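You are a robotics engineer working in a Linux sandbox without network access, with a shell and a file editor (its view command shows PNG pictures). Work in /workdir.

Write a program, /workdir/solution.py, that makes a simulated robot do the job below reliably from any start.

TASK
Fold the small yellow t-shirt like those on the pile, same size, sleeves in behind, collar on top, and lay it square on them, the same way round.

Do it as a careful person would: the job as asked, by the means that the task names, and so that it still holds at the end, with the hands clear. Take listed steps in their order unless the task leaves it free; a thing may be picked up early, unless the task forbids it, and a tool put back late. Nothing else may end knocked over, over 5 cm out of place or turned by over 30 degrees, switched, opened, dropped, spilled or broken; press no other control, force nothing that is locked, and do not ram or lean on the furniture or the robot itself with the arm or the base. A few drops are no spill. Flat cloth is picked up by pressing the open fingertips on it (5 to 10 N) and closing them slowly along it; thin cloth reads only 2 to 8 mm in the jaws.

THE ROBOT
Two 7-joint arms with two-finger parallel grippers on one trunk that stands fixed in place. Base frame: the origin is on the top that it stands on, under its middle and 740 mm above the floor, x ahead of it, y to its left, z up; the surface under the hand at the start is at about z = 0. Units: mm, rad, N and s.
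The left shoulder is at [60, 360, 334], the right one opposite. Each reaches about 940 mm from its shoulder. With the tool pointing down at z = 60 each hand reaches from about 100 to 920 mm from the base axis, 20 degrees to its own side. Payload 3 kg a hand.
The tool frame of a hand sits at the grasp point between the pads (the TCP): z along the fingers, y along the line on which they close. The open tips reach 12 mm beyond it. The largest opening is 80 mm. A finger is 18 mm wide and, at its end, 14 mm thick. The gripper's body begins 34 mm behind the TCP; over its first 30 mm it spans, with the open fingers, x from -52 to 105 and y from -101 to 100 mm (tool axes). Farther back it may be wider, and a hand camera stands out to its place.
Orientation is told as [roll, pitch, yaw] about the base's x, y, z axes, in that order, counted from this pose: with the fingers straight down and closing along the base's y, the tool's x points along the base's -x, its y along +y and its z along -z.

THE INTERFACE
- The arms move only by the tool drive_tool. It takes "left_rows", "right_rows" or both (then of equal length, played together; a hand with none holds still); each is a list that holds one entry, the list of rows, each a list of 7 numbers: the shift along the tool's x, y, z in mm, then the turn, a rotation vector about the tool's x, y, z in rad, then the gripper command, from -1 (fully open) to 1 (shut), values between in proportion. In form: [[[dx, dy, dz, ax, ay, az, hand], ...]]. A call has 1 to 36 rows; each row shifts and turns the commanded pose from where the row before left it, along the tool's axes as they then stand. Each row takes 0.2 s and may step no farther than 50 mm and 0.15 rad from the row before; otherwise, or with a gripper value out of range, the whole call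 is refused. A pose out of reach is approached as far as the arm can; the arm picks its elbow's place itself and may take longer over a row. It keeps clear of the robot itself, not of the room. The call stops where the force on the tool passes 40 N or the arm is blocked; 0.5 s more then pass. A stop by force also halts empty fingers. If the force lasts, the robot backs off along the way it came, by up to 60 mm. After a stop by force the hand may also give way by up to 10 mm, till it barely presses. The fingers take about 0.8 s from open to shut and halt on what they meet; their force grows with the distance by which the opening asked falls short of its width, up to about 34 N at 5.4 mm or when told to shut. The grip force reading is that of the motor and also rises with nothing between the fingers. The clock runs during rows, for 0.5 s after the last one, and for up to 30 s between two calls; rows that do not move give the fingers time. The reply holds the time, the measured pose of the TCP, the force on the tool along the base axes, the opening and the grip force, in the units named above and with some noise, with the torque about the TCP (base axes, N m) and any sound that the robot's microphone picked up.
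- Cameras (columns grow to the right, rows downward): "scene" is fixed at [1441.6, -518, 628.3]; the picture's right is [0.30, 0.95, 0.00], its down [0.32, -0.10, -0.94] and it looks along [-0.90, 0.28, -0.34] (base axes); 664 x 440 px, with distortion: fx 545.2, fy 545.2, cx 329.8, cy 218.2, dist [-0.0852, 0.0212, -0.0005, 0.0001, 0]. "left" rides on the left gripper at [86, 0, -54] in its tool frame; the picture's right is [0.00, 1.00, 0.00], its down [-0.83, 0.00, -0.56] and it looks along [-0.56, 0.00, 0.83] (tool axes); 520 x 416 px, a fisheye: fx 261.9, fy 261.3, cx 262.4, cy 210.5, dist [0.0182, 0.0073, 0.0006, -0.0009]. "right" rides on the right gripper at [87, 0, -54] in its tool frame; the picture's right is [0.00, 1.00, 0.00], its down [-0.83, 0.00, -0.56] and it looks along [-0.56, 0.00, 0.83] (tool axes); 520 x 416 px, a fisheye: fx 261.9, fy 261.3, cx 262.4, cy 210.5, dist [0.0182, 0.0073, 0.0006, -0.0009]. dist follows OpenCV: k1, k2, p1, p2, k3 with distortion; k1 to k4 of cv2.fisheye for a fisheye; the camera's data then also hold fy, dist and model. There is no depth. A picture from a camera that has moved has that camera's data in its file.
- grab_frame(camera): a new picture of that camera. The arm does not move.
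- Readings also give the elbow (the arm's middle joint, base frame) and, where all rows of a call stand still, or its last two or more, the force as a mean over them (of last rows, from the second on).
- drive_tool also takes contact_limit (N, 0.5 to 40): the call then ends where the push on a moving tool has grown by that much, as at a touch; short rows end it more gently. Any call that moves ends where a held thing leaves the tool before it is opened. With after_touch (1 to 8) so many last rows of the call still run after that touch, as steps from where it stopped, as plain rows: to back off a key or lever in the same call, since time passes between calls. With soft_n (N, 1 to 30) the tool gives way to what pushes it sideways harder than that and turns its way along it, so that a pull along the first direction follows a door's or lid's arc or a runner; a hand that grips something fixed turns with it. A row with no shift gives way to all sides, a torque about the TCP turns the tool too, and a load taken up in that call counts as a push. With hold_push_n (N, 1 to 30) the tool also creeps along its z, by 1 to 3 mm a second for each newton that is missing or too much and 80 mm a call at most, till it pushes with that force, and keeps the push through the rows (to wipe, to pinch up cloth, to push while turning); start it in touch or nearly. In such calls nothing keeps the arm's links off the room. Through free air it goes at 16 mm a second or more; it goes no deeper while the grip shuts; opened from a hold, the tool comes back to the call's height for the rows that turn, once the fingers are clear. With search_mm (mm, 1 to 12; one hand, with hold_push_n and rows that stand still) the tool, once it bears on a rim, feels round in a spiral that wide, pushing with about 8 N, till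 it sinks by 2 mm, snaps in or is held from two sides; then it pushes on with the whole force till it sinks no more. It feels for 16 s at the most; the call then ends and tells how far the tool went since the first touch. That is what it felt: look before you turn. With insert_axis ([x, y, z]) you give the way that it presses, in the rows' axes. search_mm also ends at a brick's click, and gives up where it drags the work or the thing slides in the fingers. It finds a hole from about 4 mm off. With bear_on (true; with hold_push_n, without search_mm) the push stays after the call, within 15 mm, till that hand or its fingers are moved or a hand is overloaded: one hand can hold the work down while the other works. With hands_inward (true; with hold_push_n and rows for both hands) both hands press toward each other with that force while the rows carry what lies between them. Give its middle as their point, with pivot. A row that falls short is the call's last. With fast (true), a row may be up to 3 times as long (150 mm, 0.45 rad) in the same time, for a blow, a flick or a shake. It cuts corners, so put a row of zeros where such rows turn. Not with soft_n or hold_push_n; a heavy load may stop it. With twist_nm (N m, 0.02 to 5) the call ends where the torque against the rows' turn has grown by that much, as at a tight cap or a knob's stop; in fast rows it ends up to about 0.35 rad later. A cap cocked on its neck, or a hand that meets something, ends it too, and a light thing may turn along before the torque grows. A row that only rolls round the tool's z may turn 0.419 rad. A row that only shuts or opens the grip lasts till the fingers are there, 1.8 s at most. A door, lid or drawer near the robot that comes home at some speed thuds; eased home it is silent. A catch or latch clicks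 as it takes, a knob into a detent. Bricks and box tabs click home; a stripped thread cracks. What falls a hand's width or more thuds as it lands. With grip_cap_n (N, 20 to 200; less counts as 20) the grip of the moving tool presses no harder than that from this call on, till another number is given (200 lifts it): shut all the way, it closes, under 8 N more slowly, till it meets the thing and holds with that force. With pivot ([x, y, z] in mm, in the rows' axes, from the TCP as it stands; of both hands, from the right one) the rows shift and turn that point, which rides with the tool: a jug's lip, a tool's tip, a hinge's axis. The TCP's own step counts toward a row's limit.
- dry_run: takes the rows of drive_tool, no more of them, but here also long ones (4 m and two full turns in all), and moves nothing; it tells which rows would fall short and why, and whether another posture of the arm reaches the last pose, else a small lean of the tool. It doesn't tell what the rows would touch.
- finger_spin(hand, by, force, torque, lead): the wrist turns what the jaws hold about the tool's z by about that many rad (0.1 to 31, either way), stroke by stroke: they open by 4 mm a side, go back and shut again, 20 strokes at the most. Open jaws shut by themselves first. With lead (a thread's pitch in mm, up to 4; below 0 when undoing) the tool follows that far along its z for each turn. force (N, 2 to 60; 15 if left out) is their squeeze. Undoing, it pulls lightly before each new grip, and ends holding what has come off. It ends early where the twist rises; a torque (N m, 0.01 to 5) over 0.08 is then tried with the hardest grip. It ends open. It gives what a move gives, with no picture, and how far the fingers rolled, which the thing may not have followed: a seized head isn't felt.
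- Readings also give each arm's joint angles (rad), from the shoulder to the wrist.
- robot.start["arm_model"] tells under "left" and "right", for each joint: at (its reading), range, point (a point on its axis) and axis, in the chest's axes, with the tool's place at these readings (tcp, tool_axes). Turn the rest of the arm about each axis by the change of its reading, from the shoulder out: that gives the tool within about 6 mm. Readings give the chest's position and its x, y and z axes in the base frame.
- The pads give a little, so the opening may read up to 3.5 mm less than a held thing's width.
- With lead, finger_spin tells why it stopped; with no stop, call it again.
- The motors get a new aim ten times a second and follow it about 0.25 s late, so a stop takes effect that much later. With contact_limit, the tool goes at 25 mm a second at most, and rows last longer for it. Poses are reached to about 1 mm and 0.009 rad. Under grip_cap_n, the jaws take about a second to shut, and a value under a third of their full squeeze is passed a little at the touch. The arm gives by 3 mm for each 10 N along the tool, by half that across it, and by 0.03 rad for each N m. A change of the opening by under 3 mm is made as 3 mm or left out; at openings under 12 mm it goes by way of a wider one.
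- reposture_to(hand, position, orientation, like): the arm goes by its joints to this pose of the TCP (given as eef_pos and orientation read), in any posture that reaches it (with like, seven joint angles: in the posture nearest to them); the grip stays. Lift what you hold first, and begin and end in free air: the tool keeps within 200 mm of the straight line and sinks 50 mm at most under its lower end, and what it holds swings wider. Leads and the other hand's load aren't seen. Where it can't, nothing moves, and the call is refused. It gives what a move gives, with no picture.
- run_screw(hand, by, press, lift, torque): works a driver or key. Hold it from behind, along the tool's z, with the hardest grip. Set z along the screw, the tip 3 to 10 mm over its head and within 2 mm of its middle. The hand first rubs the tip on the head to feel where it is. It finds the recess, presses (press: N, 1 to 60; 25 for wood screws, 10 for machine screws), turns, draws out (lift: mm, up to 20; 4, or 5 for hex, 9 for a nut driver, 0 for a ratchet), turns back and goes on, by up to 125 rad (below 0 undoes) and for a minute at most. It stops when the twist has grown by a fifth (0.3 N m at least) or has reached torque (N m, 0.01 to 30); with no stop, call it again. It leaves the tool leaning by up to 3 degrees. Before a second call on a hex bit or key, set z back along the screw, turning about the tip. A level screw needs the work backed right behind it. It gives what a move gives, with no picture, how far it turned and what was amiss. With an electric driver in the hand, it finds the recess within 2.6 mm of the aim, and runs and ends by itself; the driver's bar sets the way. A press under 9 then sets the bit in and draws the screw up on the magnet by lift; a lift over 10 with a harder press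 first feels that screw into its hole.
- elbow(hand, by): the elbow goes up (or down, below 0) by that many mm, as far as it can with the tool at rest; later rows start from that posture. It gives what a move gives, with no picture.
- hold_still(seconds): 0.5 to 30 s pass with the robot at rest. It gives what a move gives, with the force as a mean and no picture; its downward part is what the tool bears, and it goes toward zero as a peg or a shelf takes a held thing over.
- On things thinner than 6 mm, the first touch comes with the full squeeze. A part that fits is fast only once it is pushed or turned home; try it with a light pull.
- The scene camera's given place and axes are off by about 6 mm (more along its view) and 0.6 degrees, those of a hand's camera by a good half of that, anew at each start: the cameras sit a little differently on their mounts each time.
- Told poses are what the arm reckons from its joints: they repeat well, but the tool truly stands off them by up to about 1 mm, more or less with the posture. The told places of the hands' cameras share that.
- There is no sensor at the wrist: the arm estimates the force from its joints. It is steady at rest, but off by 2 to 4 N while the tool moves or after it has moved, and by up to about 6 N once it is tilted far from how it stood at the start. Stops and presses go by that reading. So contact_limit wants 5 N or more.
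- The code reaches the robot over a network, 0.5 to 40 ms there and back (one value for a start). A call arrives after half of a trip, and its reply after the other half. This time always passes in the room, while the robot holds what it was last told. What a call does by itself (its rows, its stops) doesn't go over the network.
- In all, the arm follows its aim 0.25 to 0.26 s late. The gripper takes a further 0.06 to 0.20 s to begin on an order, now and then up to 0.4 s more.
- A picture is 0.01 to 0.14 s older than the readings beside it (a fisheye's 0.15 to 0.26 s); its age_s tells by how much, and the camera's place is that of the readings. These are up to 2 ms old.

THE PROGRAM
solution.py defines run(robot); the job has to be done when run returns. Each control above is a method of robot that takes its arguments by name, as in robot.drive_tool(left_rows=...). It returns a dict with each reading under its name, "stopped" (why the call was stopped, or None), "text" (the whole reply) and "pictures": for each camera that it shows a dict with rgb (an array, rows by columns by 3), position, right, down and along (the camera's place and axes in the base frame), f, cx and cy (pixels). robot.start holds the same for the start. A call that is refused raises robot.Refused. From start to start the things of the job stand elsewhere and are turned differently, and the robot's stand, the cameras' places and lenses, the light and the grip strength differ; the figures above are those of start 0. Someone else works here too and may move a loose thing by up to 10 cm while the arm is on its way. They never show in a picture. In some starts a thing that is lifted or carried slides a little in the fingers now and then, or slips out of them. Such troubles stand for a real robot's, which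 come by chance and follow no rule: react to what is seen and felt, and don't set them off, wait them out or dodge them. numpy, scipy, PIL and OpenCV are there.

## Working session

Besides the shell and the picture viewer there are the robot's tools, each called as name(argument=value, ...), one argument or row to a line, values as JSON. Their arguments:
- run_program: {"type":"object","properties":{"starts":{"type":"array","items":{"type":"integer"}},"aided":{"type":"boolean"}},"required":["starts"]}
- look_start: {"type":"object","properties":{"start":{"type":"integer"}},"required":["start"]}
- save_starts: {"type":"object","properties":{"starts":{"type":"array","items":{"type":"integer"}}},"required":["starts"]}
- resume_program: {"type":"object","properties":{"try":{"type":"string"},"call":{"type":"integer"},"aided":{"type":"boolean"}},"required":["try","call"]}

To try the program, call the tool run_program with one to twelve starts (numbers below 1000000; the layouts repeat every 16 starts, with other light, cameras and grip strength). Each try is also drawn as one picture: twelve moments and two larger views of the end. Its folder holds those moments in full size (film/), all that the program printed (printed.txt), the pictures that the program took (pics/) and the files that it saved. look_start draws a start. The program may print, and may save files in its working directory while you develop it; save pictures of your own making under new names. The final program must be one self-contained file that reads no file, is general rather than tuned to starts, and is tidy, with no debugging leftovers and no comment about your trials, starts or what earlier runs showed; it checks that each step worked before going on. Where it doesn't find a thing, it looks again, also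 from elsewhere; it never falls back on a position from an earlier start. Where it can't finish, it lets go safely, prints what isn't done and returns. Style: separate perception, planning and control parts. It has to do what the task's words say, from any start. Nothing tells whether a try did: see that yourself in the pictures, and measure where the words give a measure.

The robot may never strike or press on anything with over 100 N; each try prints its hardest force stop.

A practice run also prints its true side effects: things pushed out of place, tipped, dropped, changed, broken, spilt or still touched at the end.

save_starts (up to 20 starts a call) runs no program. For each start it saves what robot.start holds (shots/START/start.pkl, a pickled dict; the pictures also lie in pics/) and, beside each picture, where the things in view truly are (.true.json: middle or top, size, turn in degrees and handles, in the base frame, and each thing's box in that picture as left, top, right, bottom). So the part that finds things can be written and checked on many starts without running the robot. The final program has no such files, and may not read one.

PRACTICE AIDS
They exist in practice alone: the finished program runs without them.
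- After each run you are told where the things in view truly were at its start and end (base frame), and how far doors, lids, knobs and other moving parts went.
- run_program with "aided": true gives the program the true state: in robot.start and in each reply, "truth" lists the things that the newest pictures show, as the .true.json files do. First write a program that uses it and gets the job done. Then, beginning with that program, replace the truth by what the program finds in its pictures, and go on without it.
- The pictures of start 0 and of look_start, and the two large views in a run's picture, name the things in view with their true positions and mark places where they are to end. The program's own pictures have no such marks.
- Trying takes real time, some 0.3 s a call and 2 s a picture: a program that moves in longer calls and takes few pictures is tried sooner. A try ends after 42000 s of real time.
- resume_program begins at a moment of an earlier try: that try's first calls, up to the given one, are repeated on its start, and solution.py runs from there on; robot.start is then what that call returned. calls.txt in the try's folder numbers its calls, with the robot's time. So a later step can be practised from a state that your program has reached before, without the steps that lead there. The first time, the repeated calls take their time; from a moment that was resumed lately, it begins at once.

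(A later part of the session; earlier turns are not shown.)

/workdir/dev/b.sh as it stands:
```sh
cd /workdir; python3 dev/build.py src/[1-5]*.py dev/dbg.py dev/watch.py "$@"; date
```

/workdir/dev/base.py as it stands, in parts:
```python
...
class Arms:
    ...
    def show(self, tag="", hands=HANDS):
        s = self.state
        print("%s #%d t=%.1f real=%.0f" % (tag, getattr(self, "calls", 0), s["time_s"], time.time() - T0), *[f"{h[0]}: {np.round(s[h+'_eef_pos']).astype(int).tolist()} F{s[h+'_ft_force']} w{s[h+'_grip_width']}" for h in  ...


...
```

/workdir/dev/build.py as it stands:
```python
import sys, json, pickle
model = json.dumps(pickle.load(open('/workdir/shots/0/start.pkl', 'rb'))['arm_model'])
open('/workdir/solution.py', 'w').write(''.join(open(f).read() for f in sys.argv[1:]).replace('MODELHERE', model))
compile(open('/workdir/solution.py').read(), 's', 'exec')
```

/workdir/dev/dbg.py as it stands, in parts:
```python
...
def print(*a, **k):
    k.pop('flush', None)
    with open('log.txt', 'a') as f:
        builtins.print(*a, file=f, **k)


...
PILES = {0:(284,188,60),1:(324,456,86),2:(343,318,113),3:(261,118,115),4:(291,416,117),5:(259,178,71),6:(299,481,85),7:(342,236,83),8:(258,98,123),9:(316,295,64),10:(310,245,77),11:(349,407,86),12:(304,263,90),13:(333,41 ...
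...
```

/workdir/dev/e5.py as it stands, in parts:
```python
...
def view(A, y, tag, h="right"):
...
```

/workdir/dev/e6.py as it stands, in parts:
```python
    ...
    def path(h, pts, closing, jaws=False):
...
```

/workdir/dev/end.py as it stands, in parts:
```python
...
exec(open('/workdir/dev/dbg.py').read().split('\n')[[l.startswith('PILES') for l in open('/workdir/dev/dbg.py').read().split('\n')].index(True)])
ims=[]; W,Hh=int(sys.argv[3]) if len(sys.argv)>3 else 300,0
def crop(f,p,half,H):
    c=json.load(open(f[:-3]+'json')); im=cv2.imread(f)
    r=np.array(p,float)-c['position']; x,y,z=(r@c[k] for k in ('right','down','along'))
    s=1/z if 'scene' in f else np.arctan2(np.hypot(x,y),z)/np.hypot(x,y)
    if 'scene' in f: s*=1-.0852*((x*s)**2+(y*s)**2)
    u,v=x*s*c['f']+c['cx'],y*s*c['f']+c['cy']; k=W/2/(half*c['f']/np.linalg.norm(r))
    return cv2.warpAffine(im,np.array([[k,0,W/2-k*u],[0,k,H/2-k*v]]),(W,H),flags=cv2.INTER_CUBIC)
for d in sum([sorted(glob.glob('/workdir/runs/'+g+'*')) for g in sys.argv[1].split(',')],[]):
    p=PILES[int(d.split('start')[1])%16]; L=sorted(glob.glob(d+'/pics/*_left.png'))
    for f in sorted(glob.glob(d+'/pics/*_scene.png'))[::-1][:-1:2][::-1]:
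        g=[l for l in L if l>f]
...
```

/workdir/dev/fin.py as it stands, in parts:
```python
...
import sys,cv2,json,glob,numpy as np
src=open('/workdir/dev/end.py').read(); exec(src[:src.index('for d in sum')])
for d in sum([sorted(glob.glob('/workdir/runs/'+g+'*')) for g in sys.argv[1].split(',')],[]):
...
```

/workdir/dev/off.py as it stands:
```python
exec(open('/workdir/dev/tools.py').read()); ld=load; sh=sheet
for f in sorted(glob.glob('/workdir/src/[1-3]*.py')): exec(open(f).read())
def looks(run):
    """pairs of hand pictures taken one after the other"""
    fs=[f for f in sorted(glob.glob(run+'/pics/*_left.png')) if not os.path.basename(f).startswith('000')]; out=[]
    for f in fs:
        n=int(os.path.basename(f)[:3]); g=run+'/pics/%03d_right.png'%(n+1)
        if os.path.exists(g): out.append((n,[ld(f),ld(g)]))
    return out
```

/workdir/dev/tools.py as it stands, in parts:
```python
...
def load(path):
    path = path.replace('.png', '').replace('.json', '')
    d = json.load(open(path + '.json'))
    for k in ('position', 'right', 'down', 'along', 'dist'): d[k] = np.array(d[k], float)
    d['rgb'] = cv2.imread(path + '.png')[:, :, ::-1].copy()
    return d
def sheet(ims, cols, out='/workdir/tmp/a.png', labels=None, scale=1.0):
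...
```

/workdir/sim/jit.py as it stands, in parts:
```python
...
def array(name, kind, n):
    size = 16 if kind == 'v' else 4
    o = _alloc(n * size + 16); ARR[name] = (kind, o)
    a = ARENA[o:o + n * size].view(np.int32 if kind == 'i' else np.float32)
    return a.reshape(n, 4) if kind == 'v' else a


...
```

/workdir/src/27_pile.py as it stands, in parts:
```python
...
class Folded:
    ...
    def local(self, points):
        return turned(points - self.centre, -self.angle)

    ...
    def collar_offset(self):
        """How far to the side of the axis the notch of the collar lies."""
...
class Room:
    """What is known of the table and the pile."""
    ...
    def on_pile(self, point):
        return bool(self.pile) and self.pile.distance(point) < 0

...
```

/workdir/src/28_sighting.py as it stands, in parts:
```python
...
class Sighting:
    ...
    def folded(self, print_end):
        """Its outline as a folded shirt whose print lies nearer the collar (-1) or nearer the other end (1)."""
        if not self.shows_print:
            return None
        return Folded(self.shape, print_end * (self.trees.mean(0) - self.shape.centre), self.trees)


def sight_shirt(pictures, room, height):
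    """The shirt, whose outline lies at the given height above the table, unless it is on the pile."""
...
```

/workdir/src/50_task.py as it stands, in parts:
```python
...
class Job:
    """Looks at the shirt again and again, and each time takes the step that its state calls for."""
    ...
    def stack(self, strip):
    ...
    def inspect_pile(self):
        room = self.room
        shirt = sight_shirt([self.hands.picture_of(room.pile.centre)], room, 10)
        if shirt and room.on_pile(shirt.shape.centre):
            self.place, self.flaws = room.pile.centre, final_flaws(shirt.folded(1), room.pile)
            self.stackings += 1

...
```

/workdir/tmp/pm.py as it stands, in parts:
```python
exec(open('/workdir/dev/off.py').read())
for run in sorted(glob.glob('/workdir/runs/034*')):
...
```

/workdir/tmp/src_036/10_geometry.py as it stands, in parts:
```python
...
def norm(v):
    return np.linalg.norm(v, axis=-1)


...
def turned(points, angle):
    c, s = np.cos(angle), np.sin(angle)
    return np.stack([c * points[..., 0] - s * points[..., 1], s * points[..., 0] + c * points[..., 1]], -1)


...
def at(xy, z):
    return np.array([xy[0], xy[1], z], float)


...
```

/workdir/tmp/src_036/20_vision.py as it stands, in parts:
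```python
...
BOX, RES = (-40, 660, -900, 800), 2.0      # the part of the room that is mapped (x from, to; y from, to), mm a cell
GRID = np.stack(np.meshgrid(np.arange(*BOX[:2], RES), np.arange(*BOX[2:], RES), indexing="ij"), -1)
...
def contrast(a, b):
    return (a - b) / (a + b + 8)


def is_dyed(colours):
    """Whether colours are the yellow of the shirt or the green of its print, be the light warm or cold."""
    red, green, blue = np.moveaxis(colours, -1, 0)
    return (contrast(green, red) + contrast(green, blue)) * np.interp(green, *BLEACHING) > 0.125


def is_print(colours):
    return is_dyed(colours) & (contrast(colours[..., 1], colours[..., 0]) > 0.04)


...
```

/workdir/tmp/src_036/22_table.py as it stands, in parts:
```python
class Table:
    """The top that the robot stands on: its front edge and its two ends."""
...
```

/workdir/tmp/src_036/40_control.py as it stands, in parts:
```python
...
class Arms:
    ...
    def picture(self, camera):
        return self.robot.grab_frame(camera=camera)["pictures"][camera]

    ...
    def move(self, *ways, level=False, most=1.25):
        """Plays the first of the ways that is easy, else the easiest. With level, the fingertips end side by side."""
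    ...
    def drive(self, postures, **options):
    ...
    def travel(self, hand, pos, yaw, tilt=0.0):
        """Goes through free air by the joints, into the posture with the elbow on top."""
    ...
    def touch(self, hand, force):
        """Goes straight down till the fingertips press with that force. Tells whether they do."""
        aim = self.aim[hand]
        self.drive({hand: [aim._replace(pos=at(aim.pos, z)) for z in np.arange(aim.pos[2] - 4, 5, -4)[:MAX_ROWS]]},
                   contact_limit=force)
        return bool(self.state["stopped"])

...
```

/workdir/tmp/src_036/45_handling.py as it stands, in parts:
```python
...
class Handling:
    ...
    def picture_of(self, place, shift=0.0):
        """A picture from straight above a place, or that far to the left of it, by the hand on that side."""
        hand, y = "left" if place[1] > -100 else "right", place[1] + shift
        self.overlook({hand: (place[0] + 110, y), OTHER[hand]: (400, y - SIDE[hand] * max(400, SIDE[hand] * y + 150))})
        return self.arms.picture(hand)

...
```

View /workdir/tmp/a.png

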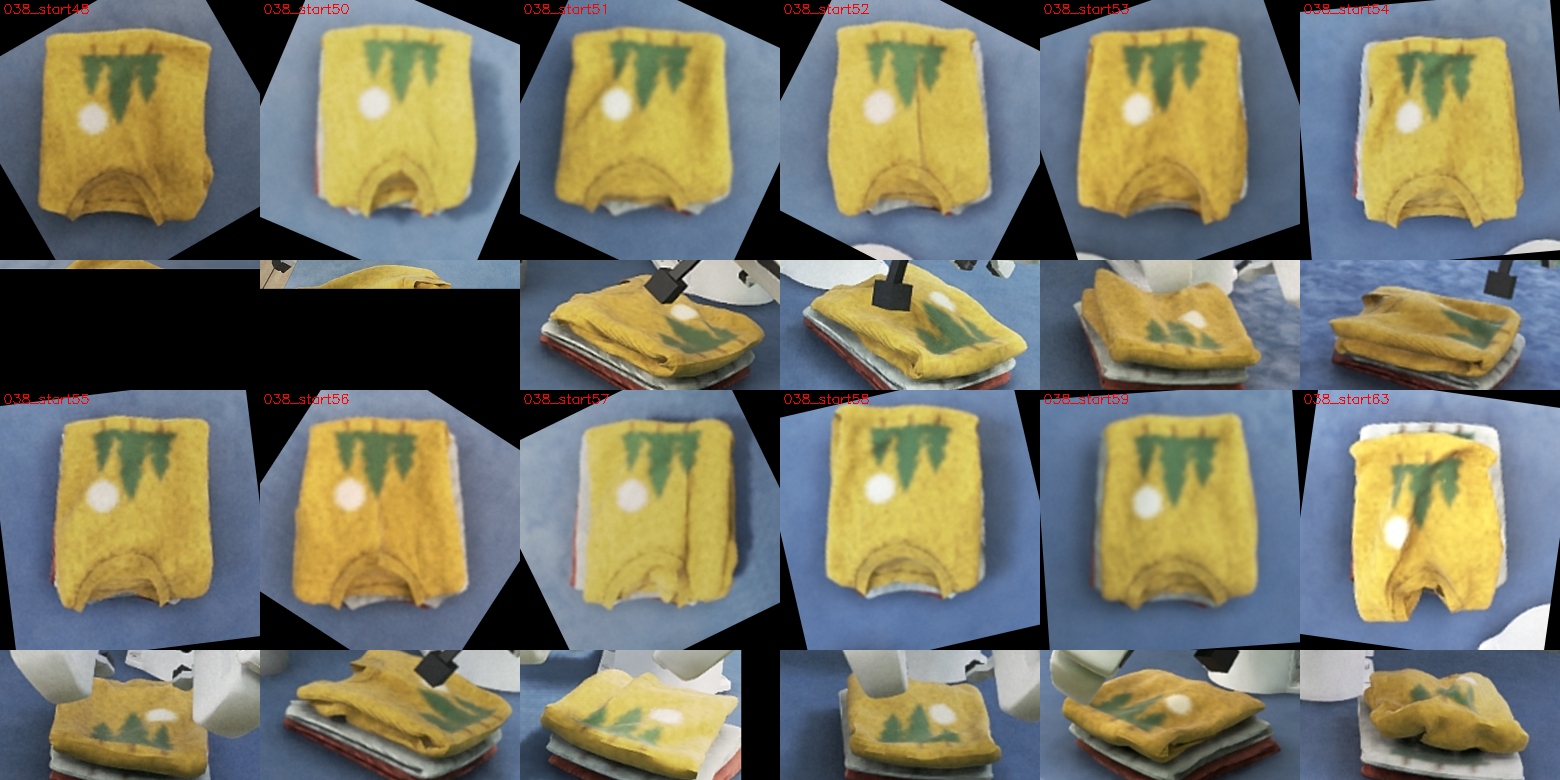

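```bash
cd /workdir && grep -A7 "  U span" runs/038_start59/log.txt | grep -v truth | cut -c1-170 | head -22; grep -A7 "  U span" runs/038_start50/log.txt | grep -v truth | cut -c1-170 | head -6;  grep -B3 -A2 "!! short" runs/038_start58/log.txt | cut -c1-330; grep -A22 "  U span" runs/038_start63/log.txt | grep -v truth | cut -c1-150 | tail -22; sed -n 1,94p src/35_kinematics.py
```

```text
  U span 77 angle 180
   ~ plan 1.71 level r ground 18/22 [423. -24.  42.] [ 0.9  0.7 -0.3  1.8  0.6  1.4 -2.9]
Letting go because the arms cannot follow the way safely
   putdown pulls  #61 t=108.8 real=1553 l: [380, 110, 430] F[0.0, 1.6, -2.4] w44.4 r: [380, -149, 430] F[2.4, 2.2, 1.2] w43.8
   let go #61 t=108.8 real=1553 l: [380, 110, 430] F[0.0, 1.6, -2.4] w44.4 r: [380, -149, 430] F[2.4, 2.2, 1.2] w43.8
   pile [350. 404.] -3.1 230.0 189.0 42 true (349, 407, 86)
   size leans [0.  0.1] [0.  0.1]
--
  U span 78 angle 179
   ~ plan 1.70 level r ground 18/22 [425. -21.  42.] [ 0.9  0.7 -0.3  1.8  0.6  1.4 -2.9]
Letting go because the arms cannot follow the way safely
   putdown pulls  #73 t=123.0 real=1567 l: [380, 97, 430] F[-0.9, 0.7, -1.2] w44.4 r: [380, -163, 430] F[2.4, 2.4, -1.3] w43.8
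   let go #73 t=123.0 real=1567 l: [380, 97, 430] F[-0.9, 0.7, -1.2] w44.4 r: [380, -163, 430] F[2.4, 2.4, -1.3] w43.8
   pile [349. 408.] -3.1 228.0 188.0 42 true (349, 407, 86)
   size leans [0.  0.1] [0.  0.1]
--
  U span 77 angle 180
   ~ plan 1.65 level r ground 18/22 [424. -24.  42.] [ 0.9  0.7 -0.3  1.8  0.6  1.4 -2.9]
Letting go because the arms cannot follow the way safely
   putdown pulls  #85 t=136.2 real=1581 l: [380, 106, 431] F[-1.8, 0.9, -0.5] w44.4 r: [380, -155, 430] F[1.6, 1.4, 0.5] w43.8
   let go #85 t=136.2 real=1581 l: [380, 106, 431] F[-1.8, 0.9, -0.5] w44.4 r: [380, -155, 430] F[1.6, 1.4, 0.5] w43.8
   pile [350. 404.] -3.0 229.0 188.0 42 true (349, 407, 86)
  U span 83 angle 181
   ~ plan 1.50 level r ground 18/21 [428. -49.  42.] [ 0.9  0.7 -0.4  1.9  0.6  1.4 -3. ]
Letting go because the arms cannot follow the way safely
   putdown pulls  #86 t=168.3 real=2233 l: [380, 89, 431] F[0.9, 0.3, -0.8] w44.2 r: [380, -172, 430] F[0.8, 2.1, 0.8] w44.4
   let go #86 t=168.3 real=2233 l: [380, 89, 431] F[0.9, 0.3, -0.8] w44.2 r: [380, -172, 430] F[0.8, 2.1, 0.8] w44.4
   pile [347. 318.] 24.2 226.0 186.0 42 true (343, 318, 113)
   ~ plan 0.89  r limit 27/29 [ 140. -170.   24.] [ 0.8  0.2  0.3  3.   1.3  0.4 -1.8]
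   let go #19 t=30.7 real=532 l: [140, 28, 23] F[0.2, 1.4, 2.5] w4.5 r: [139, -171, 24] F[0.3, 1.6, 1.5] w3.1
   ~ plan 1.09  r limit 2/12 [ 140. -170.   40.] [ 0.7  0.1  0.3  3.   1.6  0.5 -2. ]
   !! short #20 {'left': ([140.0, 28.0, 144.0], [140.0, 28.0, 39.0], [1.1, 0.2, 0.3, 2.8, 1.0, 0.3, -1.2]), 'right': ([140.0, -170.0, 144.0], [139.0, -171.0, 34.0], [0.5, 0.1, 0.6, 3.0, 1.7, 0.4, -2.1])}
       ['right hand out of reach, approached as far as the arm can: row 3 (row 3: joint 4 at its end (1 is at the shoulder); short by 5.0 mm and 0.035 rad)', "left joints allow a turn about the tool's z of: [4.014, -3.316]", "right joints allow a turn about the tool's z of: [0.0, -0.698]"]
Letting go because a move fell short
   putdown pulls  #20 t=32.3 real=568 l: [140, 28, 39] F[-0.4, 2.3, 2.0] w44.5 r: [139, -171, 34] F[-2.0, 1.7, -1.2] w43.7
   let go #20 t=32.3 real=568 l: [140, 28, 39] F[-0.4, 2.3, 2.0] w44.5 r: [139, -171, 34] F[-2.0, 1.7, -1.2] w43.7
   ~ plan 1.12  r limit 1/10 [ 139. -171.   46.] [ 0.5  0.   0.5  3.1  1.4  0.5 -1.9]
   !! short #21 {'left': ([140.0, 28.0, 159.0], [140.0, 28.0, 52.0], [1.1, 0.2, 0.3, 2.8, 0.9, 0.4, -1.2]), 'right': ([139.0, -171.0, 154.0], [140.0, -170.0, 35.0], [0.5, 0.1, 0.5, 3.0, 1.6, 0.4, -2.0])}
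       ['right hand out of reach, approached as far as the arm can: row 2 (row 2: joint 4 at its end (1 is at the shoulder); short by 12.0 mm and 0.087 rad)', "left joints allow a turn about the tool's z of: [4.014, -3.316]", "right joints allow a turn about the tool's z of: [0.0, -0.698]"]
Letting go because a move fell short
  U span 92 angle 0
   nip #202 t=421.6 real=4733 l: [381, -28, 20] F[-0.5, 0.8, 3.0] w5.5 r: [291, -27, 18] F[-0.7, 0.8, 7.0] w5.5
   ~ plan 1.30  r miss 34/37 [410. 470. 301.] [ 1.2  1.1 -0.1  0.7  0.8  1.  -0.9]
   ~ plan 1.21  r stretch 33/37 [380. 456. 301.] [ 1.1  1.3 -0.2  0.3  0.9  1.2 -0.7]
   ~ plan 0.90  r stretch 35/36 [330. 499. 302.] [ 1.3  1.2 -0.3  0.5  1.   1.  -0.8]
   ~ elbow left t 431.0 [-0.2, -0.2, -0.7, 2.3, 0.1, 1.6, -2.1]
   size leans [ 0.36 -0.56] [-0.2  -0.76]
   ~ plan 1.28  r miss 37/39 [339. 512.  74.] [ 1.1  1.5  0.4  0.6  0.4  0.3 -1. ]
   ~ plan 1.25  r miss 33/34 [338. 512.  74.] [ 1.2  1.6  0.2  0.5  0.6  0.4 -1.1]
   ~ plan 2.15  r miss 31/33 [338. 512.  74.] [ 1.3  1.5 -0.1  0.5  1.   0.4 -1.3]
   ~ plan 1.67  r miss 29/31 [337. 512.  74.] [ 1.3  1.6  0.1  0.5  0.8  0.3 -1.3]
   ~ plan 1.24  r stretch 0/34 [292. 499. 302.] [ 1.3  1.3 -0.3  0.3  0.9  1.1 -0.6]
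   ~ plan 1.24  r stretch 0/32 [292. 499. 302.] [ 1.3  1.3 -0.3  0.3  0.9  1.1 -0.6]
   ~ plan 1.24  r stretch 0/29 [292. 499. 302.] [ 1.3  1.3 -0.3  0.3  0.9  1.1 -0.6]
   ~ plan 1.16  r stretch 0/28 [292. 499. 302.] [ 1.3  1.3 -0.4  0.4  0.9  1.1 -0.6]
   ~ plan 1.19  r stretch 0/26 [292. 499. 302.] [ 1.3  1.3 -0.4  0.3  0.9  1.1 -0.6]
   ~ plan 1.24  r stretch 0/28 [292. 499. 302.] [ 1.3  1.3 -0.3  0.3  0.9  1.1 -0.6]
   let go #208 t=438.8 real=4965 l: [304, 601, 94] F[-1.0, 0.3, -2.1] w5.5 r: [313, 506, 94] F[-2.2, -0.4, 1.2] w4.8
   stacked #210 t=441.7 real=4980
   FINAL {'is turned': 0.07, 'size is': 0.68, 'edges are': 0.67, 'sticks out': 0.17, 'is not': 0.58, 'collar is': 0.14}
   size 220 x 167 widths [158. 165. 167. 165. 152. 166.] fill 0.885 bulge 2 collar -3 turn 0.6 from [-126.  -81.] to [95. 87.]
   size true c [-113, -66] [78, -69] [80, 86] [-125, 78] H [-68, -38] [-57, 17] [-73, -37] [-28, -25] N [-74, 5] top 101


# ---------------------------------------------------------------- planning: arm postures

MAST = np.array([-15.0, 0.0])
HAND_BODY = np.array([[x, y, z] for x in (-32, 32) for y, z in ((-101, -95), (-101, -38), (-55, -38), (55, -38), (101, -38),
                                                                (101, -95))] + [[108, 0, -40], [-54, 0, -34]], float)
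HAND_BALLS = np.array([[0, -72, -68], [0, 0, -68], [0, 72, -68], [85, 0, -60], [0, 0, -140], [0, 0, -225]], float)
FOREARM_BALLS = ((0, 0), (0, 75), (0.3, 45), (0.6, 10), (1, 0))     # share of the way to the elbow, sideways bulge
BALL_RADII = np.array([34, 45, 34, 24, 48, 50, 52, 52, 56, 62, 72, 62, 62, 62, 62], float)
HAND_PART, WRIST_PART, FOREARM_PART, UPPER_PART, ELBOW_BALL = slice(5), slice(8), slice(11), slice(11, None), 10
COLUMN_RADIUS, MAST_RADIUS = 63.0, 25.0
MAX_STEP, MAX_TURN, YAW_STEP, LEAN_STEP = 49.0, 0.148, 0.115, 0.09
LEAN_STEPS = np.array([(0, 0)] + [r * heading(k * np.pi / 4) for r in (0.03, LEAN_STEP) for k in range(8)])
MAX_TILT = 1.4
CLOTH_LEVER = 15.0

Posture = namedtuple("Posture", "pos yaw lean frame gap joints balls")


def ball_gaps(a, radii_a, b, radii_b):
    return norm(a[:, :, None] - b[:, None]) - radii_a[:, None] - radii_b


def column_gap(hand, balls, radii):
    """How near balls come to the column that carries an arm."""
    offset = balls - SHOULDER[hand]
    return (np.hypot(norm(offset[..., :2]), np.maximum(offset[..., 2], 0)) - radii).min(1) - COLUMN_RADIUS


def middle_yaw(hand, xy):
    return angle_of(np.asarray(xy[:2]) - SHOULDER[hand][:2]) - 0.6 * SIDE[hand]


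class Chain:
    """One arm's kinematics, to foresee its postures. The methods work on many postures at once."""

    def __init__(self, hand, model, chest):
        self.hand = hand
        self.rest = np.array(model["at"])
        self.points = np.array(model["point"]) + chest
        self.axes = unit(model["axis"])
        self.tcp = np.array(model["tcp"]) + chest
        self.frame = Rotation.from_matrix(np.array(model["tool_axes"]).T).as_matrix()
        self.range = np.array(model["range"])

    def forward(self, joints):
        steps = Rotation.from_rotvec(((joints - self.rest)[..., None] * self.axes).reshape(-1, 3)).as_matrix()
        steps = steps.reshape(-1, 7, 3, 3)
        turn, shift, points, axes = np.tile(np.eye(3), (len(joints), 1, 1)), 0.0, [], []
        for i in range(7):
            points.append(turn @ self.points[i] + shift)
            axes.append(turn @ self.axes[i])
            turn = turn @ steps[:, i]
            shift = points[i] - turn @ self.points[i]
        return turn @ self.tcp + shift, turn @ self.frame, np.stack(points, 1), np.stack(axes, 1)

    def step(self, joints, pos, frames, shares=(0.5, 1.0, 1.0), held=()):
        """Joint angles for poses near by, with the least joint motion."""
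        for share in shares:
            p, f, points, axes = self.forward(joints)
            jac = np.concatenate([np.cross(axes, p[:, None] - points) / 1000, axes], 2)
            jac[:, held] = 0
            turn = Rotation.from_matrix(frames @ f.transpose(0, 2, 1)).as_rotvec()
            error = share * np.concatenate([(pos - p) / 1000, turn], 1)[..., None]
            change = jac @ np.linalg.solve(jac.transpose(0, 2, 1) @ jac + 1e-4 * np.eye(6), error)
            joints = joints + change[..., 0]
        return joints

    def upright(self, pos, frame, yaw):
        """Joint angles for a pose, with the elbow in the upright plane through the shoulder."""
        side = -SIDE[self.hand]
        bearing = angle_of((pos - 200 * frame[:, 2] - SHOULDER[self.hand])[:2])
        seed = np.array([[side * bearing, -0.1, 0, 2.1, 0, 1.2, side * (bearing - yaw)]])
        joints = self.step(seed, pos, frame[None], shares=[0.2] * 6 + [0.5] * 6 + [1.0] * 3, held=[2])[0]
        return np.clip(joints, *self.range.T)

    def body(self, joints):
        """The TCP, the corners of the hand, and balls that cover the arm from the hand to the shoulder."""
        pos, frames, points, axes = self.forward(joints)
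        shoulder, wrist, elbow, bulge = SHOULDER[self.hand], points[:, 5], points[:, 3], -SIDE[self.hand] * axes[:, 5]
        arm = [wrist + (elbow - wrist) * share + bulge * out for share, out in FOREARM_BALLS]
        arm += [shoulder + (points[:, 2] - shoulder) * share for share in (0.7, 0.35)]
        arm += [shoulder + axes[:, 1] * out for out in (-55, 55)]
        corners, balls = (pos[:, None] + local @ frames.transpose(0, 2, 1) for local in (HAND_BODY, HAND_BALLS))
        return pos, corners, np.concatenate([balls, np.stack(arm, 1)], 1)

    def strains(self, joints, pos, other, room, care=False):
        """The arm's balls, and how near it comes to each of its limits: 0 is easy, 1 is too near."""
        tcp, corners, balls = self.body(joints)
        gaps = ball_gaps(balls, BALL_RADII, other.balls[None], BALL_RADII)
        gaps[:, HAND_PART, HAND_PART] += 18
        wrist, forearm = ((balls[:, part], BALL_RADII[part]) for part in (WRIST_PART, FOREARM_PART))
        trunk = np.min([ball_gaps(*wrist, balls[:, UPPER_PART], BALL_RADII[UPPER_PART]).min((1, 2)),
```

```bash
cd /workdir && cat > tmp/v.py <<'EOF'
import sys,cv2,json,glob,numpy as np
src=open('/workdir/dev/end.py').read()
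exec(src[:src.index('for d in sum')].replace("int(sys.argv[3]) if len(sys.argv)>3 else 300","380"))
d='/workdir/runs/038_start63'; p=PILES[15]
key=lambda f:int(f.split('/')[-1].split('_')[0])
S=sorted(glob.glob(d+'/pics/*_scene.png'),key=key); print([key(s) for s in S])
ims=[crop(S[i],(300,p[1]-30,170),260,380) for i in (7,8,-2,-1)]
U=[cv2.imread(f) for f in sorted(glob.glob(d+'/v*_U*.png'))]
row=np.hstack([cv2.resize(u[100:290,250:630],None,fx=2,fy=2) for u in U])
cv2.imwrite('/workdir/tmp/a.png',np.vstack([np.hstack(ims),row]))
EOF
python3 tmp/v.py; cat tmp/k8.py; grep -A14 "  U span" runs/034_start47/log.txt | grep -v truth | cut -c1-150
```

```text
[0, 12, 33, 37, 56, 73, 87, 101, 124, 137, 140, 151, 167, 182, 197, 209, 230, 240, 243]
exec(open('/workdir/tmp/k3.py').read())
exec(sys.argv[1])
def one(k,a,span=84):
    c=PILES[k]; front=466 if k in(6,15) else 512
    p=room.pile; p.centre=np.array(c[:2],float); p.angle=np.radians(c[2]-90); room.table=Table(front,-900,800)
    class S: edge=np.array([p.place(u,v) for u in np.linspace(-111,111,20) for v in (-92,92)])
    p.shape=S; m=np.array([front-119.,folding_station(room)])
    g=Grasp(m+span/2*heading(a),m-span/2*heading(a)); way=approaching_way(g,room,56)
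    rows,s0=plan_rows(ch,room,begin(Pair(380,g.centre[1],430,260)),way,True); now=last(rows); l0=np.array([-now[h].lean[1] for h in HANDS])
    r,s1,i=best(now,carrying_ways(g,p,l0)); now=straighten(last(r))
    r,s,i=best(now,landing_ways(g.span,p,l0)); z=np.array([q.pos[2] for q in r['left']]); j=np.argmin(abs(z-242))
    f=lambda v:','.join('%d'%round(10*x) for x in v)
    return ' '.join(('%s s%s st%d tw %s tilt %s end %s %s'%(f(l0),f((s0,s1,s)),i,f([-r[h][j].lean[1] for h in HANDS]-l0),f([SIDE[h]*r[h][j].lean[0] for h in HANDS]),f([SIDE[h]*r[h][-1].lean[0] for h in HANDS]),why(r))).split())
for k in PILES: print(k,*['%-58s'%one(k,a) for a in (np.pi,0)])
  U span 76 angle 181
   ~ plan 0.91 level r ground 19/22 [380. -34.  54.] [ 1.   0.6 -0.4  2.   0.7  1.4 -3. ]
   nip #66 t=143.9 real=2269 l: [304, -37, 18] F[-1.2, 0.2, 5.1] w6.8 r: [379, -34, 20] F[1.0, -3.0, 6.0] w7.5
   ~ plan 0.88  r stretch 39/40 [393. 505. 302.] [ 1.2  1.2 -0.3  0.6  1.4  0.7 -1.3]
   ~ elbow left t 154.9 [-0.2, -0.4, -0.3, 2.5, -0.3, 1.2, -1.8]
   size leans [0.22 0.08] [-0.07 -1.12]
   ~ plan 3.06  r miss 42/43 [340. 519.  74.] [ 1.3  1.6 -0.1  0.4  1.1  0.4 -1.2]
   ~ plan 3.54  r miss 34/35 [340. 519.  74.] [ 1.4  1.6 -0.2  0.4  1.1  0.4 -1.2]
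   ~ plan 3.64  r miss 39/40 [340. 519.  74.] [ 1.3  1.6 -0.1  0.4  1.2  0.4 -1.3]
   ~ plan 3.57  r miss 31/32 [340. 519.  74.] [ 1.3  1.6 -0.2  0.3  1.3  0.5 -1.3]
   ~ plan 2.84  r miss 33/34 [340. 519.  74.] [ 1.2  1.6  0.1  0.3  0.7  0.4 -1.1]
   ~ plan 1.13  r trunk 17/39 [139. 490. 262.] [ 1.2  1.2  0.1  0.7  1.6  1.4 -1.1]
   ~ plan 0.84  r trunk 13/32 [169. 494. 265.] [ 1.2  1.1  0.   0.8  1.5  1.2 -1.1]
   let go #73 t=162.7 real=2730 l: [296, 589, 100] F[-1.0, -2.4, 1.9] w6.2 r: [305, 514, 101] F[-1.0, -3.1, -3.6] w6.5
```

View /workdir/tmp/a.png

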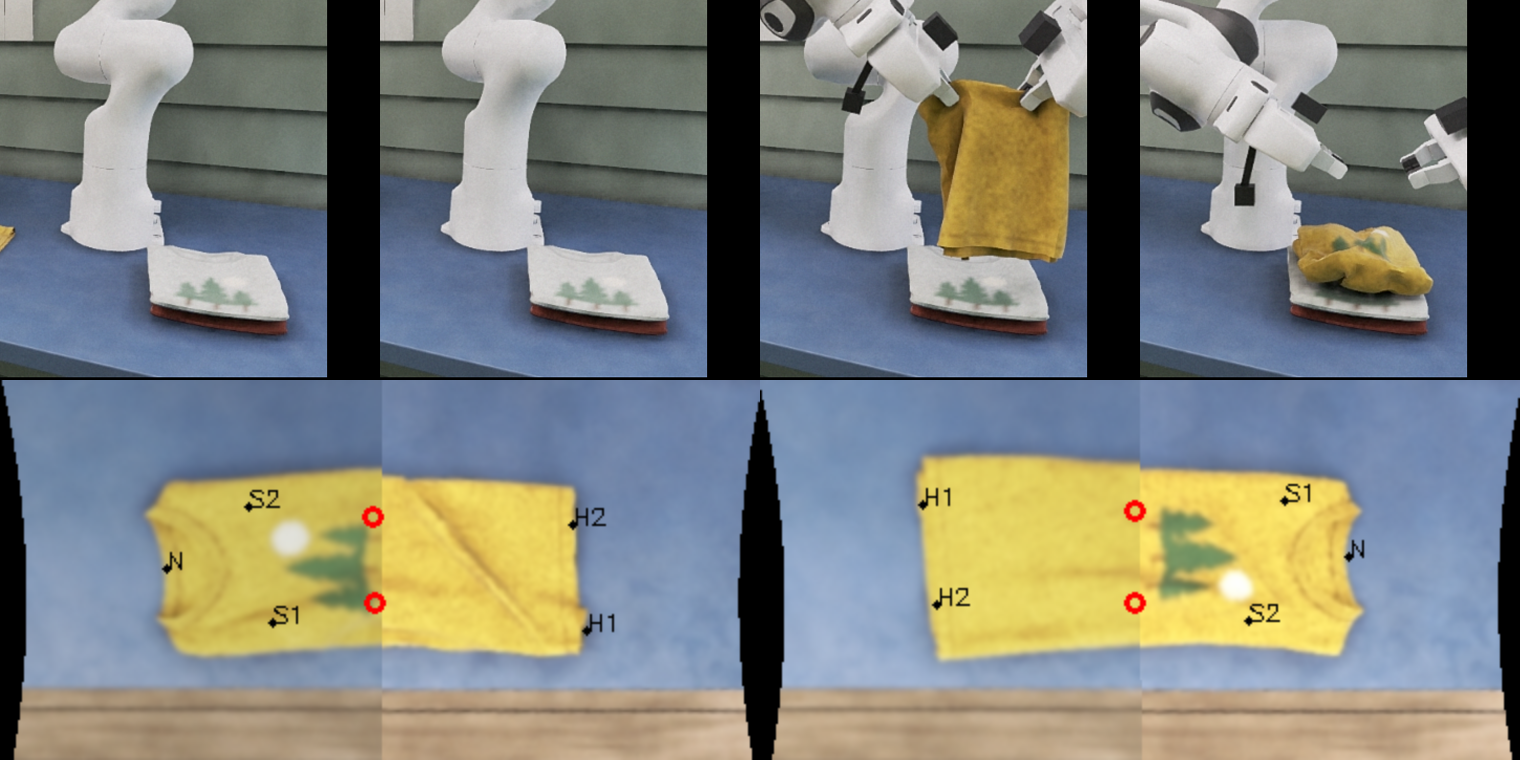

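```bash
cd /workdir && cat tmp/k3.py; sed -n 1,75p src/25_pattern.py; cat dev/tools.py
```

```text
exec(open('/workdir/tmp/k2.py').read())
exec([l for l in open('/workdir/dev/dbg.py') if l.startswith('PILES')][0])
def last(rows): return {h:rows[h][-1] for h in HANDS}
def best(now,ways):
    b=None
    for i,w in enumerate(ways):
        rows,s=plan_rows(ch,room,now,w,False)
        if b is None or s<b[1]: b=rows,s,i
        if s<.9: break
    return b
def straighten(now):
    o={}
    for h,p in now.items():
        q=p.joints.copy()
        if abs(q[2])>.35:
            for k in range(10): q[2]*=.6; q=ch[h].step(q[None],p.pos,p.frame[None],held=[2])[0]
        o[h]=p._replace(joints=q,balls=ch[h].body(q[None])[2][0])
    return o
def one(c,front,a,span=84):
    p=room.pile; p.centre=np.array(c[:2],float); p.angle=np.radians(c[2]-90); room.table=Table(front,-900,800)
    class S: edge=np.array([p.place(u,v) for u in np.linspace(-111,111,20) for v in (-92,92)])
    p.shape=S; m=np.array([front-113.,folding_station(room)])
    g=Grasp(m+span/2*heading(a),m-span/2*heading(a)); way=approaching_way(g,room,56)
    way.append({h: dict(point,pos=point["pos"]-[0,0,18]) for h,point in way[-1].items()})
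    rows,s=plan_rows(ch,room,begin(Pair(380,m[1],430,260)),way,True); now=last(rows); l0=np.array([-now[h].lean[1] for h in HANDS]); o='%.1f'%s
    r,s,i=best(now,carrying_ways(g,p,l0)); o+=' | %d %.1f %s'%(i,s,why(r).split('@')[0]*int(s>.9)); now=straighten(last(r)); sp=[[-q.lean[1] for q in r[h] if q.pos[2]>200] for h in HANDS]; worst=s
    r,s,i=best(now,landing_ways(span,p,l0)); o+=' | %d %.1f %s'%(i,s,why(r)*int(s>.9)); sp=[a+[-q.lean[1] for q in r[h] if q.pos[2]>200] for a,h in zip(sp,HANDS)]
    return o+' %s'%np.round([min(v)-l for v,l in zip(sp,l0)],1),max(worst,s)
if sys.argv[0].endswith('k3.py'):
  for k,c in PILES.items(): print(k,c,*['%-48s'%one(c,466 if k in(6,15) else 512,a)[0] for a in (0,np.pi)])


# ---------------------------------------------------------------- perception: the shirt's pattern

HALF_PATTERN = np.array([(0, 0), (155, 0), (152, 244), (188, 236), (239, 306), (148, 380), (62, 411), (51, 420),
                         (32, 408), (0, 403)], float)       # across from the middle line, up from the hem
PATTERN = np.vstack([HALF_PATTERN, HALF_PATTERN[-2:0:-1] * [-1, 1]])
CHEST = np.array([0.0, 220.0])
PRINT_MIDDLE, PRINT_WIDTH, PRINT_REACH = np.array([-4.0, 255.0]), 76.0, 55.0
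BY_CREASE = 24.0            # this near a crease, both layers can be pinched as one
SHIFTS = np.mgrid[-36:37:3, -36:37:3].reshape(2, -1).T.astype(float)


def mirrored(points, origin, normal):
    """Folds the points that lie beyond a line back over it."""
    return points - 2 * np.maximum((points - origin) @ normal, 0)[..., None] * normal


class Shape:
    """A region of the table: its outline with outward normals, and the distance from it (negative inside).
    Beyond x = front the region may go on unseen."""

    def __init__(self, mask, front=np.inf, origin=None, step=7.0):
        self.mask, self.front = mask, front
        self.origin = np.array([BOX[0], BOX[2]], float) if origin is None else origin
        ring = max(cv2.findContours(mask.astype(np.uint8), cv2.RETR_EXTERNAL, cv2.CHAIN_APPROX_NONE)[0], key=len)
        ring = ndimage.gaussian_filter1d(ring[:, 0, ::-1] * RES + self.origin, 1.0, axis=0, mode="wrap")
        if cross2(ring, np.roll(ring, -1, 0)).sum() < 0:
            ring = ring[::-1]
        run = np.r_[0, np.cumsum(norm(np.roll(ring, -1, 0) - ring))]
        along = np.linspace(0, run[-1], max(int(run[-1] / step), 8), endpoint=False)
        self.edge = np.column_stack([np.interp(along, run[:-1], ring[:, k]) for k in (0, 1)])
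        self.normals = turned(unit(np.roll(self.edge, -1, 0) - np.roll(self.edge, 1, 0)), -np.pi / 2)
        self.step = step
        outside, inside = (cv2.distanceTransform(m.astype(np.uint8), cv2.DIST_L2, 5) for m in (~mask, mask))
        self.field = RES * np.where(mask, 0.5 - inside, outside - 0.5)
        self.slope = unit(np.dstack(np.gradient(cv2.GaussianBlur(self.field, (0, 0), 2.0))))
        self.points = np.argwhere(mask) * RES + self.origin
        self.sparse = np.argwhere(mask[::7, ::7]) * 7 * RES + self.origin
        self.area = len(self.points) * RES ** 2
        self.centre = self.points.mean(0)

    def cells(self, points):
        cell = np.clip(np.round((points - self.origin) / RES).astype(int), 0, np.array(self.mask.shape) - 1)
        return cell[..., 0], cell[..., 1]

    def distance(self, points):
        return self.field[self.cells(np.minimum(points, [self.front - 4, np.inf]))]

    def agreement(self, points, normals, slack=7.0):
        """How well each point, with its normal, lies on the outline (0 to 1)."""
        cells = self.cells(points)
        facing = np.clip(((self.slope[cells] * normals).sum(-1) - 0.8) / 0.15, 0, 1)
        return facing * np.exp(-(self.field[cells] / slack) ** 2) * (points[..., 0] < self.front - 6)

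    def inward(self, point, reach=45.0):
        return unit(self.points[norm(self.points - point) < reach].mean(0) - point)

    def sharpness(self, reach=40.0):
        """For each point of the outline: 0 where it runs straight, towards 1 at a tip."""
        covered = (norm(self.edge[:, None] - self.points[::3]) < reach).sum(1) * 3 * RES ** 2
        return 1 - covered / (np.pi * reach ** 2 / 2)

    def creases(self, count=3):
        """The longest straight stretches of the hull, as (point, outward normal)."""
        hull = cv2.approxPolyDP(cv2.convexHull(self.edge.astype(np.float32)), 14, True)[:, 0].astype(float)
        sides = np.roll(hull, -1, 0) - hull
        lines = []
        for k in np.argsort(-norm(sides) * (hull[:, 0] + sides[:, 0] / 2 < self.front - 10))[:count]:
            normal = unit(perp(sides[k]))
            normal *= np.sign(normal @ (hull[k] + sides[k] / 2 - self.centre))
            share = (self.edge - hull[k]) @ sides[k] / (sides[k] @ sides[k])
            depth = ((self.edge - hull[k]) @ normal)[(share > 0.1) & (share < 0.9) & (self.normals @ normal > 0.5)]
            lines.append((hull[k] + normal * (4 + (np.median(depth) if len(depth) else 0)), normal))
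        return lines
import json, glob, os, sys, pickle
exec(open('/workdir/dev/base.py').read()); exec(open('/workdir/dev/cam.py').read())
def load(path):
    path = path.replace('.png', '').replace('.json', '')
    d = json.load(open(path + '.json'))
    for k in ('position', 'right', 'down', 'along', 'dist'): d[k] = np.array(d[k], float)
    d['rgb'] = cv2.imread(path + '.png')[:, :, ::-1].copy()
    return d
def sheet(ims, cols, out='/workdir/tmp/a.png', labels=None, scale=1.0):
    ims = [cv2.resize(i, None, fx=scale, fy=scale, interpolation=cv2.INTER_AREA if scale < 1 else cv2.INTER_CUBIC) if scale != 1 else i for i in ims]
    H = max(i.shape[0] for i in ims); W = max(i.shape[1] for i in ims)
    rows = -(-len(ims) // cols)
    S = np.zeros((rows * H, cols * W, 3), np.uint8)
    for n, i in enumerate(ims):
        r, c = divmod(n, cols)
        if i.ndim == 2: i = np.dstack([i] * 3)
        S[r * H:r * H + i.shape[0], c * W:c * W + i.shape[1]] = i
        if labels: cv2.putText(S, str(labels[n]), (c * W + 4, r * H + 16), 0, 0.55, (255, 0, 0), 2)
    cv2.imwrite(out, S[:, :, ::-1])
def grid(im, box, res, step=100):
    im = im.copy()
    for x in range(int(np.ceil(box[0] / step)) * step, box[1], step):
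        r = int((x - box[0]) / res); im[r, ::3] = 255; cv2.putText(im, str(x), (2, r - 2), 0, 0.35, (255, 255, 255), 1)
    for y in range(int(np.ceil(box[2] / step)) * step, box[3], step):
        c = int((y - box[2]) / res); im[::3, c] = 255; cv2.putText(im, str(y), (c + 2, im.shape[0] - 4), 0, 0.35, (255, 255, 255), 1)
    return im
def lastrun(n=-1):
    return sorted(glob.glob('/workdir/runs/*'))[n]
```

```bash
cd /workdir && cat > dev/ds.py <<'EOF'
# dataset of (strip sighting pictures, final picture) per stacking
exec(open('/workdir/dev/off.py').read())
exec([l for l in open('/workdir/dev/dbg.py') if l.startswith('PILES')][0])
import re
key=lambda f:int(f.split('/')[-1].split('_')[0])
def dataset(runs):
    out=[]
    for d in sum([sorted(glob.glob('/workdir/runs/'+g+'*')) for g in runs.split(',')],[]):
        k=int(d.split('start')[1])%16; c=PILES[k]; room=Room(); room.table=Table(466 if k in(6,15) else 512,-900,800)
        class P(Folded):
            def __init__(s): s.centre,s.angle,s.length,s.width,s.top=np.array(c[:2],float),np.radians(c[2]-90),229,189,42
        room.pile=P(); L=sorted(glob.glob(d+'/pics/*_left.png'),key=key); tops=re.findall(r'size true.* top (\d+)',open(d+'/log.txt').read()) if os.path.exists(d+'/log.txt') else []; n=0
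        for i,f in enumerate(L[1:],1):
            j=json.load(open(f[:-3]+'json'))
            if j['along'][2]>-.95 or norm(np.array(j['position'][:2])-c[:2])>70: continue
            s=sight_shirt([ld(f)],room,10)
            if s and room.on_pile(s.shape.centre):
                g=L[i-2]; r=g.replace('%03d_left'%key(g),'%03d_right'%(key(g)+1))
                if not os.path.exists(r): continue
                out.append((d.split('/')[-1].replace('_start',':')+' '+(tops[n] if n<len(tops) else ''),sight_shirt([ld(g),ld(r)],room,10),s,room)); n+=1
    return out
def upright(im,F,L,W,res=2.):
    g=np.stack(np.meshgrid(np.arange(-L,L,res),np.arange(-W,W,res),indexing='ij'),-1); p=(F.centre+turned(g,F.angle)-[BOX[0],BOX[2]])/RES
    return cv2.remap(im.astype(np.float32),p[...,1].astype(np.float32),p[...,0].astype(np.float32),cv2.INTER_LINEAR)
EOF
cat > tmp/w.py <<'EOF'
exec(open('/workdir/dev/ds.py').read())
D=dataset('034,035,036,037,038')
def wr(s,F):
    rgb=s.view.rgb; plain=s.shape.mask&is_dyed(rgb)&~is_print(rgb)
    tone=contrast(rgb[...,0],rgb[...,2]); plain&=tone>0.8*np.median(tone[plain])
    loc=F.local(GRID)
    zone=ndimage.binary_erosion(plain,iterations=4)&(norm(loc-[-F.length/2,F.collar_offset()])>72)
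    tl=F.local(F.trees); zone&=~((loc[...,0]>tl[:,0].max()-10)&(loc[...,0]<tl[:,0].max()+22)&(loc[...,1]>tl[:,1].min())&(loc[...,1]<tl[:,1].max()))
    lg=np.log(rgb[...,0]+rgb[...,1]+1); w=ndimage.binary_erosion(plain,iterations=2).astype(np.float32)
    b=lambda s_:cv2.GaussianBlur(lg*w,(0,0),s_)/np.maximum(cv2.GaussianBlur(w,(0,0),s_),1e-3)
    d=(b(1.2)-b(5))*zone
    return d,zone,np.ptp(np.percentile(tl[:,1],(2,98)))
R=[]
for n,st,fi,room in D:
    F=fi.folded(1); d,z,pw=wr(fi,F); m=np.sqrt((d[z]**2).mean())
    R.append((m,n,np.percentile(-d[z],98),pw,np.hstack([upright(fi.view.rgb,F,128,112),np.dstack([np.clip(128+900*upright(d,F,128,112),0,255)]*3)]).astype(np.uint8)))
R.sort(key=lambda r:r[2])
for r in R: cv2.putText(r[4],'%s %.0f %.0f w%d'%(r[1][1:],1000*r[0],1000*r[2],r[3]),(1,10),0,.4,(255,0,0),1)
sheet([r[4] for r in R],7)
EOF
python3 tmp/w.py
```

```text
(no output)
```

View /workdir/tmp/a.png

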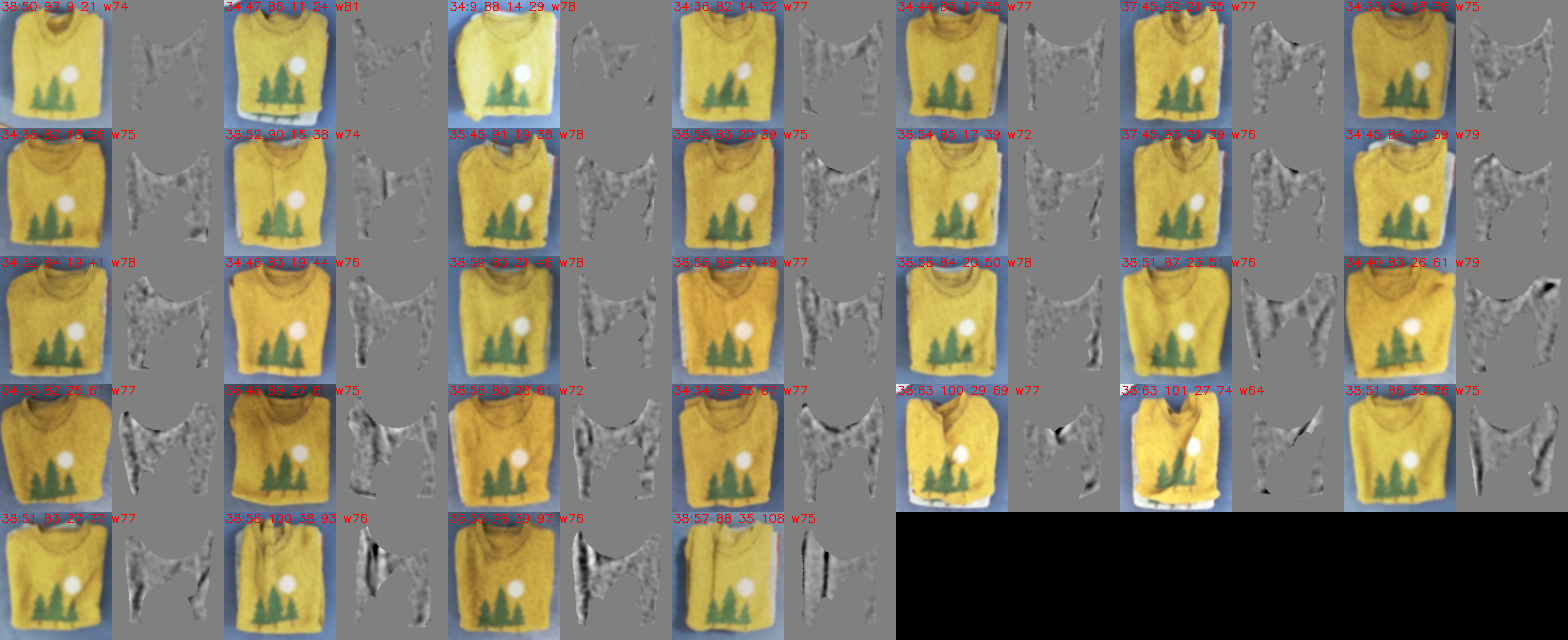

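```bash
cd /workdir && cat > dev/x3.py <<'EOF'


def known(J):
    k = START % 16; c = PILES[k]; J.room.table = Table(466 if k in (6, 15) else 512, -700, 800)
    class P(Folded):
        def __init__(s): s.centre, s.angle, s.length, s.width, s.top = np.array(c[:2], float), np.radians(c[2] - 90), 227, 188, 42
    J.room.pile = P()


def stereo(J):
    P = J.room.pile
    for aside in (-130, 130): J.hands.picture_of(P.centre, aside)
    J.inspect_pile()


def pats(J, places, gap, turn=0.0, force=8.0):
    A, P = J.arms, J.room.pile
    hand = "left"; yaw = P.angle + turn
    A.travel(hand, at(P.place(*places[0]), P.top + 150), yaw)
    for place in places:
        A.move([{hand: dict(pos=at(P.place(*place), P.top + 75), yaw=yaw, gap=gap, lean=(0, 0))}], level=True, most=3)
        A.touch(hand, force); show(A, "   size pat", [hand])
        A.drive({hand: [A.aim[hand]._replace(pos=at(A.aim[hand].pos, P.top + z)) for z in (40, 80)]})
    stereo(J)


def work(J):
    known(J); stereo(J)
    pats(J, [(-70, -45), (-70, 45), (-30, 45), (-30, -45), (10, -45), (10, 45)], 35)
    pats(J, [(92, -50), (92, 50)], 35)
    J.arms.picture("scene")


Job.work = work
EOF
bash dev/b.sh dev/x3.py
```

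```text
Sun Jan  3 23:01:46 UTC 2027
```

resume_program(
  try="038_start52",
  call=71,
  aided=true,
)

```text
start 52: the program ran to its end; ended at 198 s after 47 calls; force stops 0; side effects: none; picture: runs/039_start52/film.png
truly, at the start (base frame, mm): small yellow t-shirt middle [319.0, 73.0, 22.0], its own corners (two of the hem, then the upper outer ends) [[369.0, 98.0, 3.0], [315.0, 67.0, 2.0], [284.0, 134.0, 1.0], [367.0, -40.0, 2.0]], the middle of its top edge [274.0, 37.0, 2.0], 22% lying open; folded white t-shirt middle [291.0, 416.0, 31.0], turned 117.0 degrees; folded red t-shirt middle [279.0, 422.0, 10.0], turned 115.0 degrees
truly, at the end (base frame, mm): small yellow t-shirt middle [302.0, 430.0, 55.0], its own corners (two of the hem, then the upper outer ends) [[226.0, 375.0, 43.0], [232.0, 397.0, 53.0], [261.0, 387.0, 52.0], [238.0, 449.0, 65.0]], the middle of its top edge [203.0, 391.0, 43.0], 26% lying open; folded white t-shirt middle [291.0, 416.0, 31.0], turned 117.0 degrees; folded red t-shirt middle [279.0, 422.0, 10.0], turned 115.0 degrees
The shirt lies folded on the pile. real 943
```

resume_program(
  try="038_start50",
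  call=116,
  aided=true,
)

```text
start 50: the program ran to its end; ended at 302 s after 53 calls; force stops 0; side effects: none; picture: runs/040_start50/film.png
truly, at the start (base frame, mm): small yellow t-shirt middle [268.0, 20.0, 22.0], its own corners (two of the hem, then the upper outer ends) [[315.0, 50.0, 3.0], [265.0, 13.0, 2.0], [227.0, 77.0, 1.0], [327.0, -88.0, 2.0]], the middle of its top edge [227.0, -21.0, 2.0], 22% lying open; folded white t-shirt middle [344.0, 318.0, 31.0], turned 113.0 degrees; folded red t-shirt middle [331.0, 321.0, 10.0], turned 111.0 degrees
truly, at the end (base frame, mm): small yellow t-shirt middle [360.0, 320.0, 56.0], its own corners (two of the hem, then the upper outer ends) [[294.0, 257.0, 43.0], [293.0, 296.0, 46.0], [334.0, 301.0, 56.0], [298.0, 360.0, 63.0]], the middle of its top edge [261.0, 276.0, 43.0], 27% lying open; folded white t-shirt middle [344.0, 318.0, 31.0], turned 113.0 degrees; folded red t-shirt middle [331.0, 321.0, 10.0], turned 111.0 degrees
The shirt lies folded on the pile. real 1465
```

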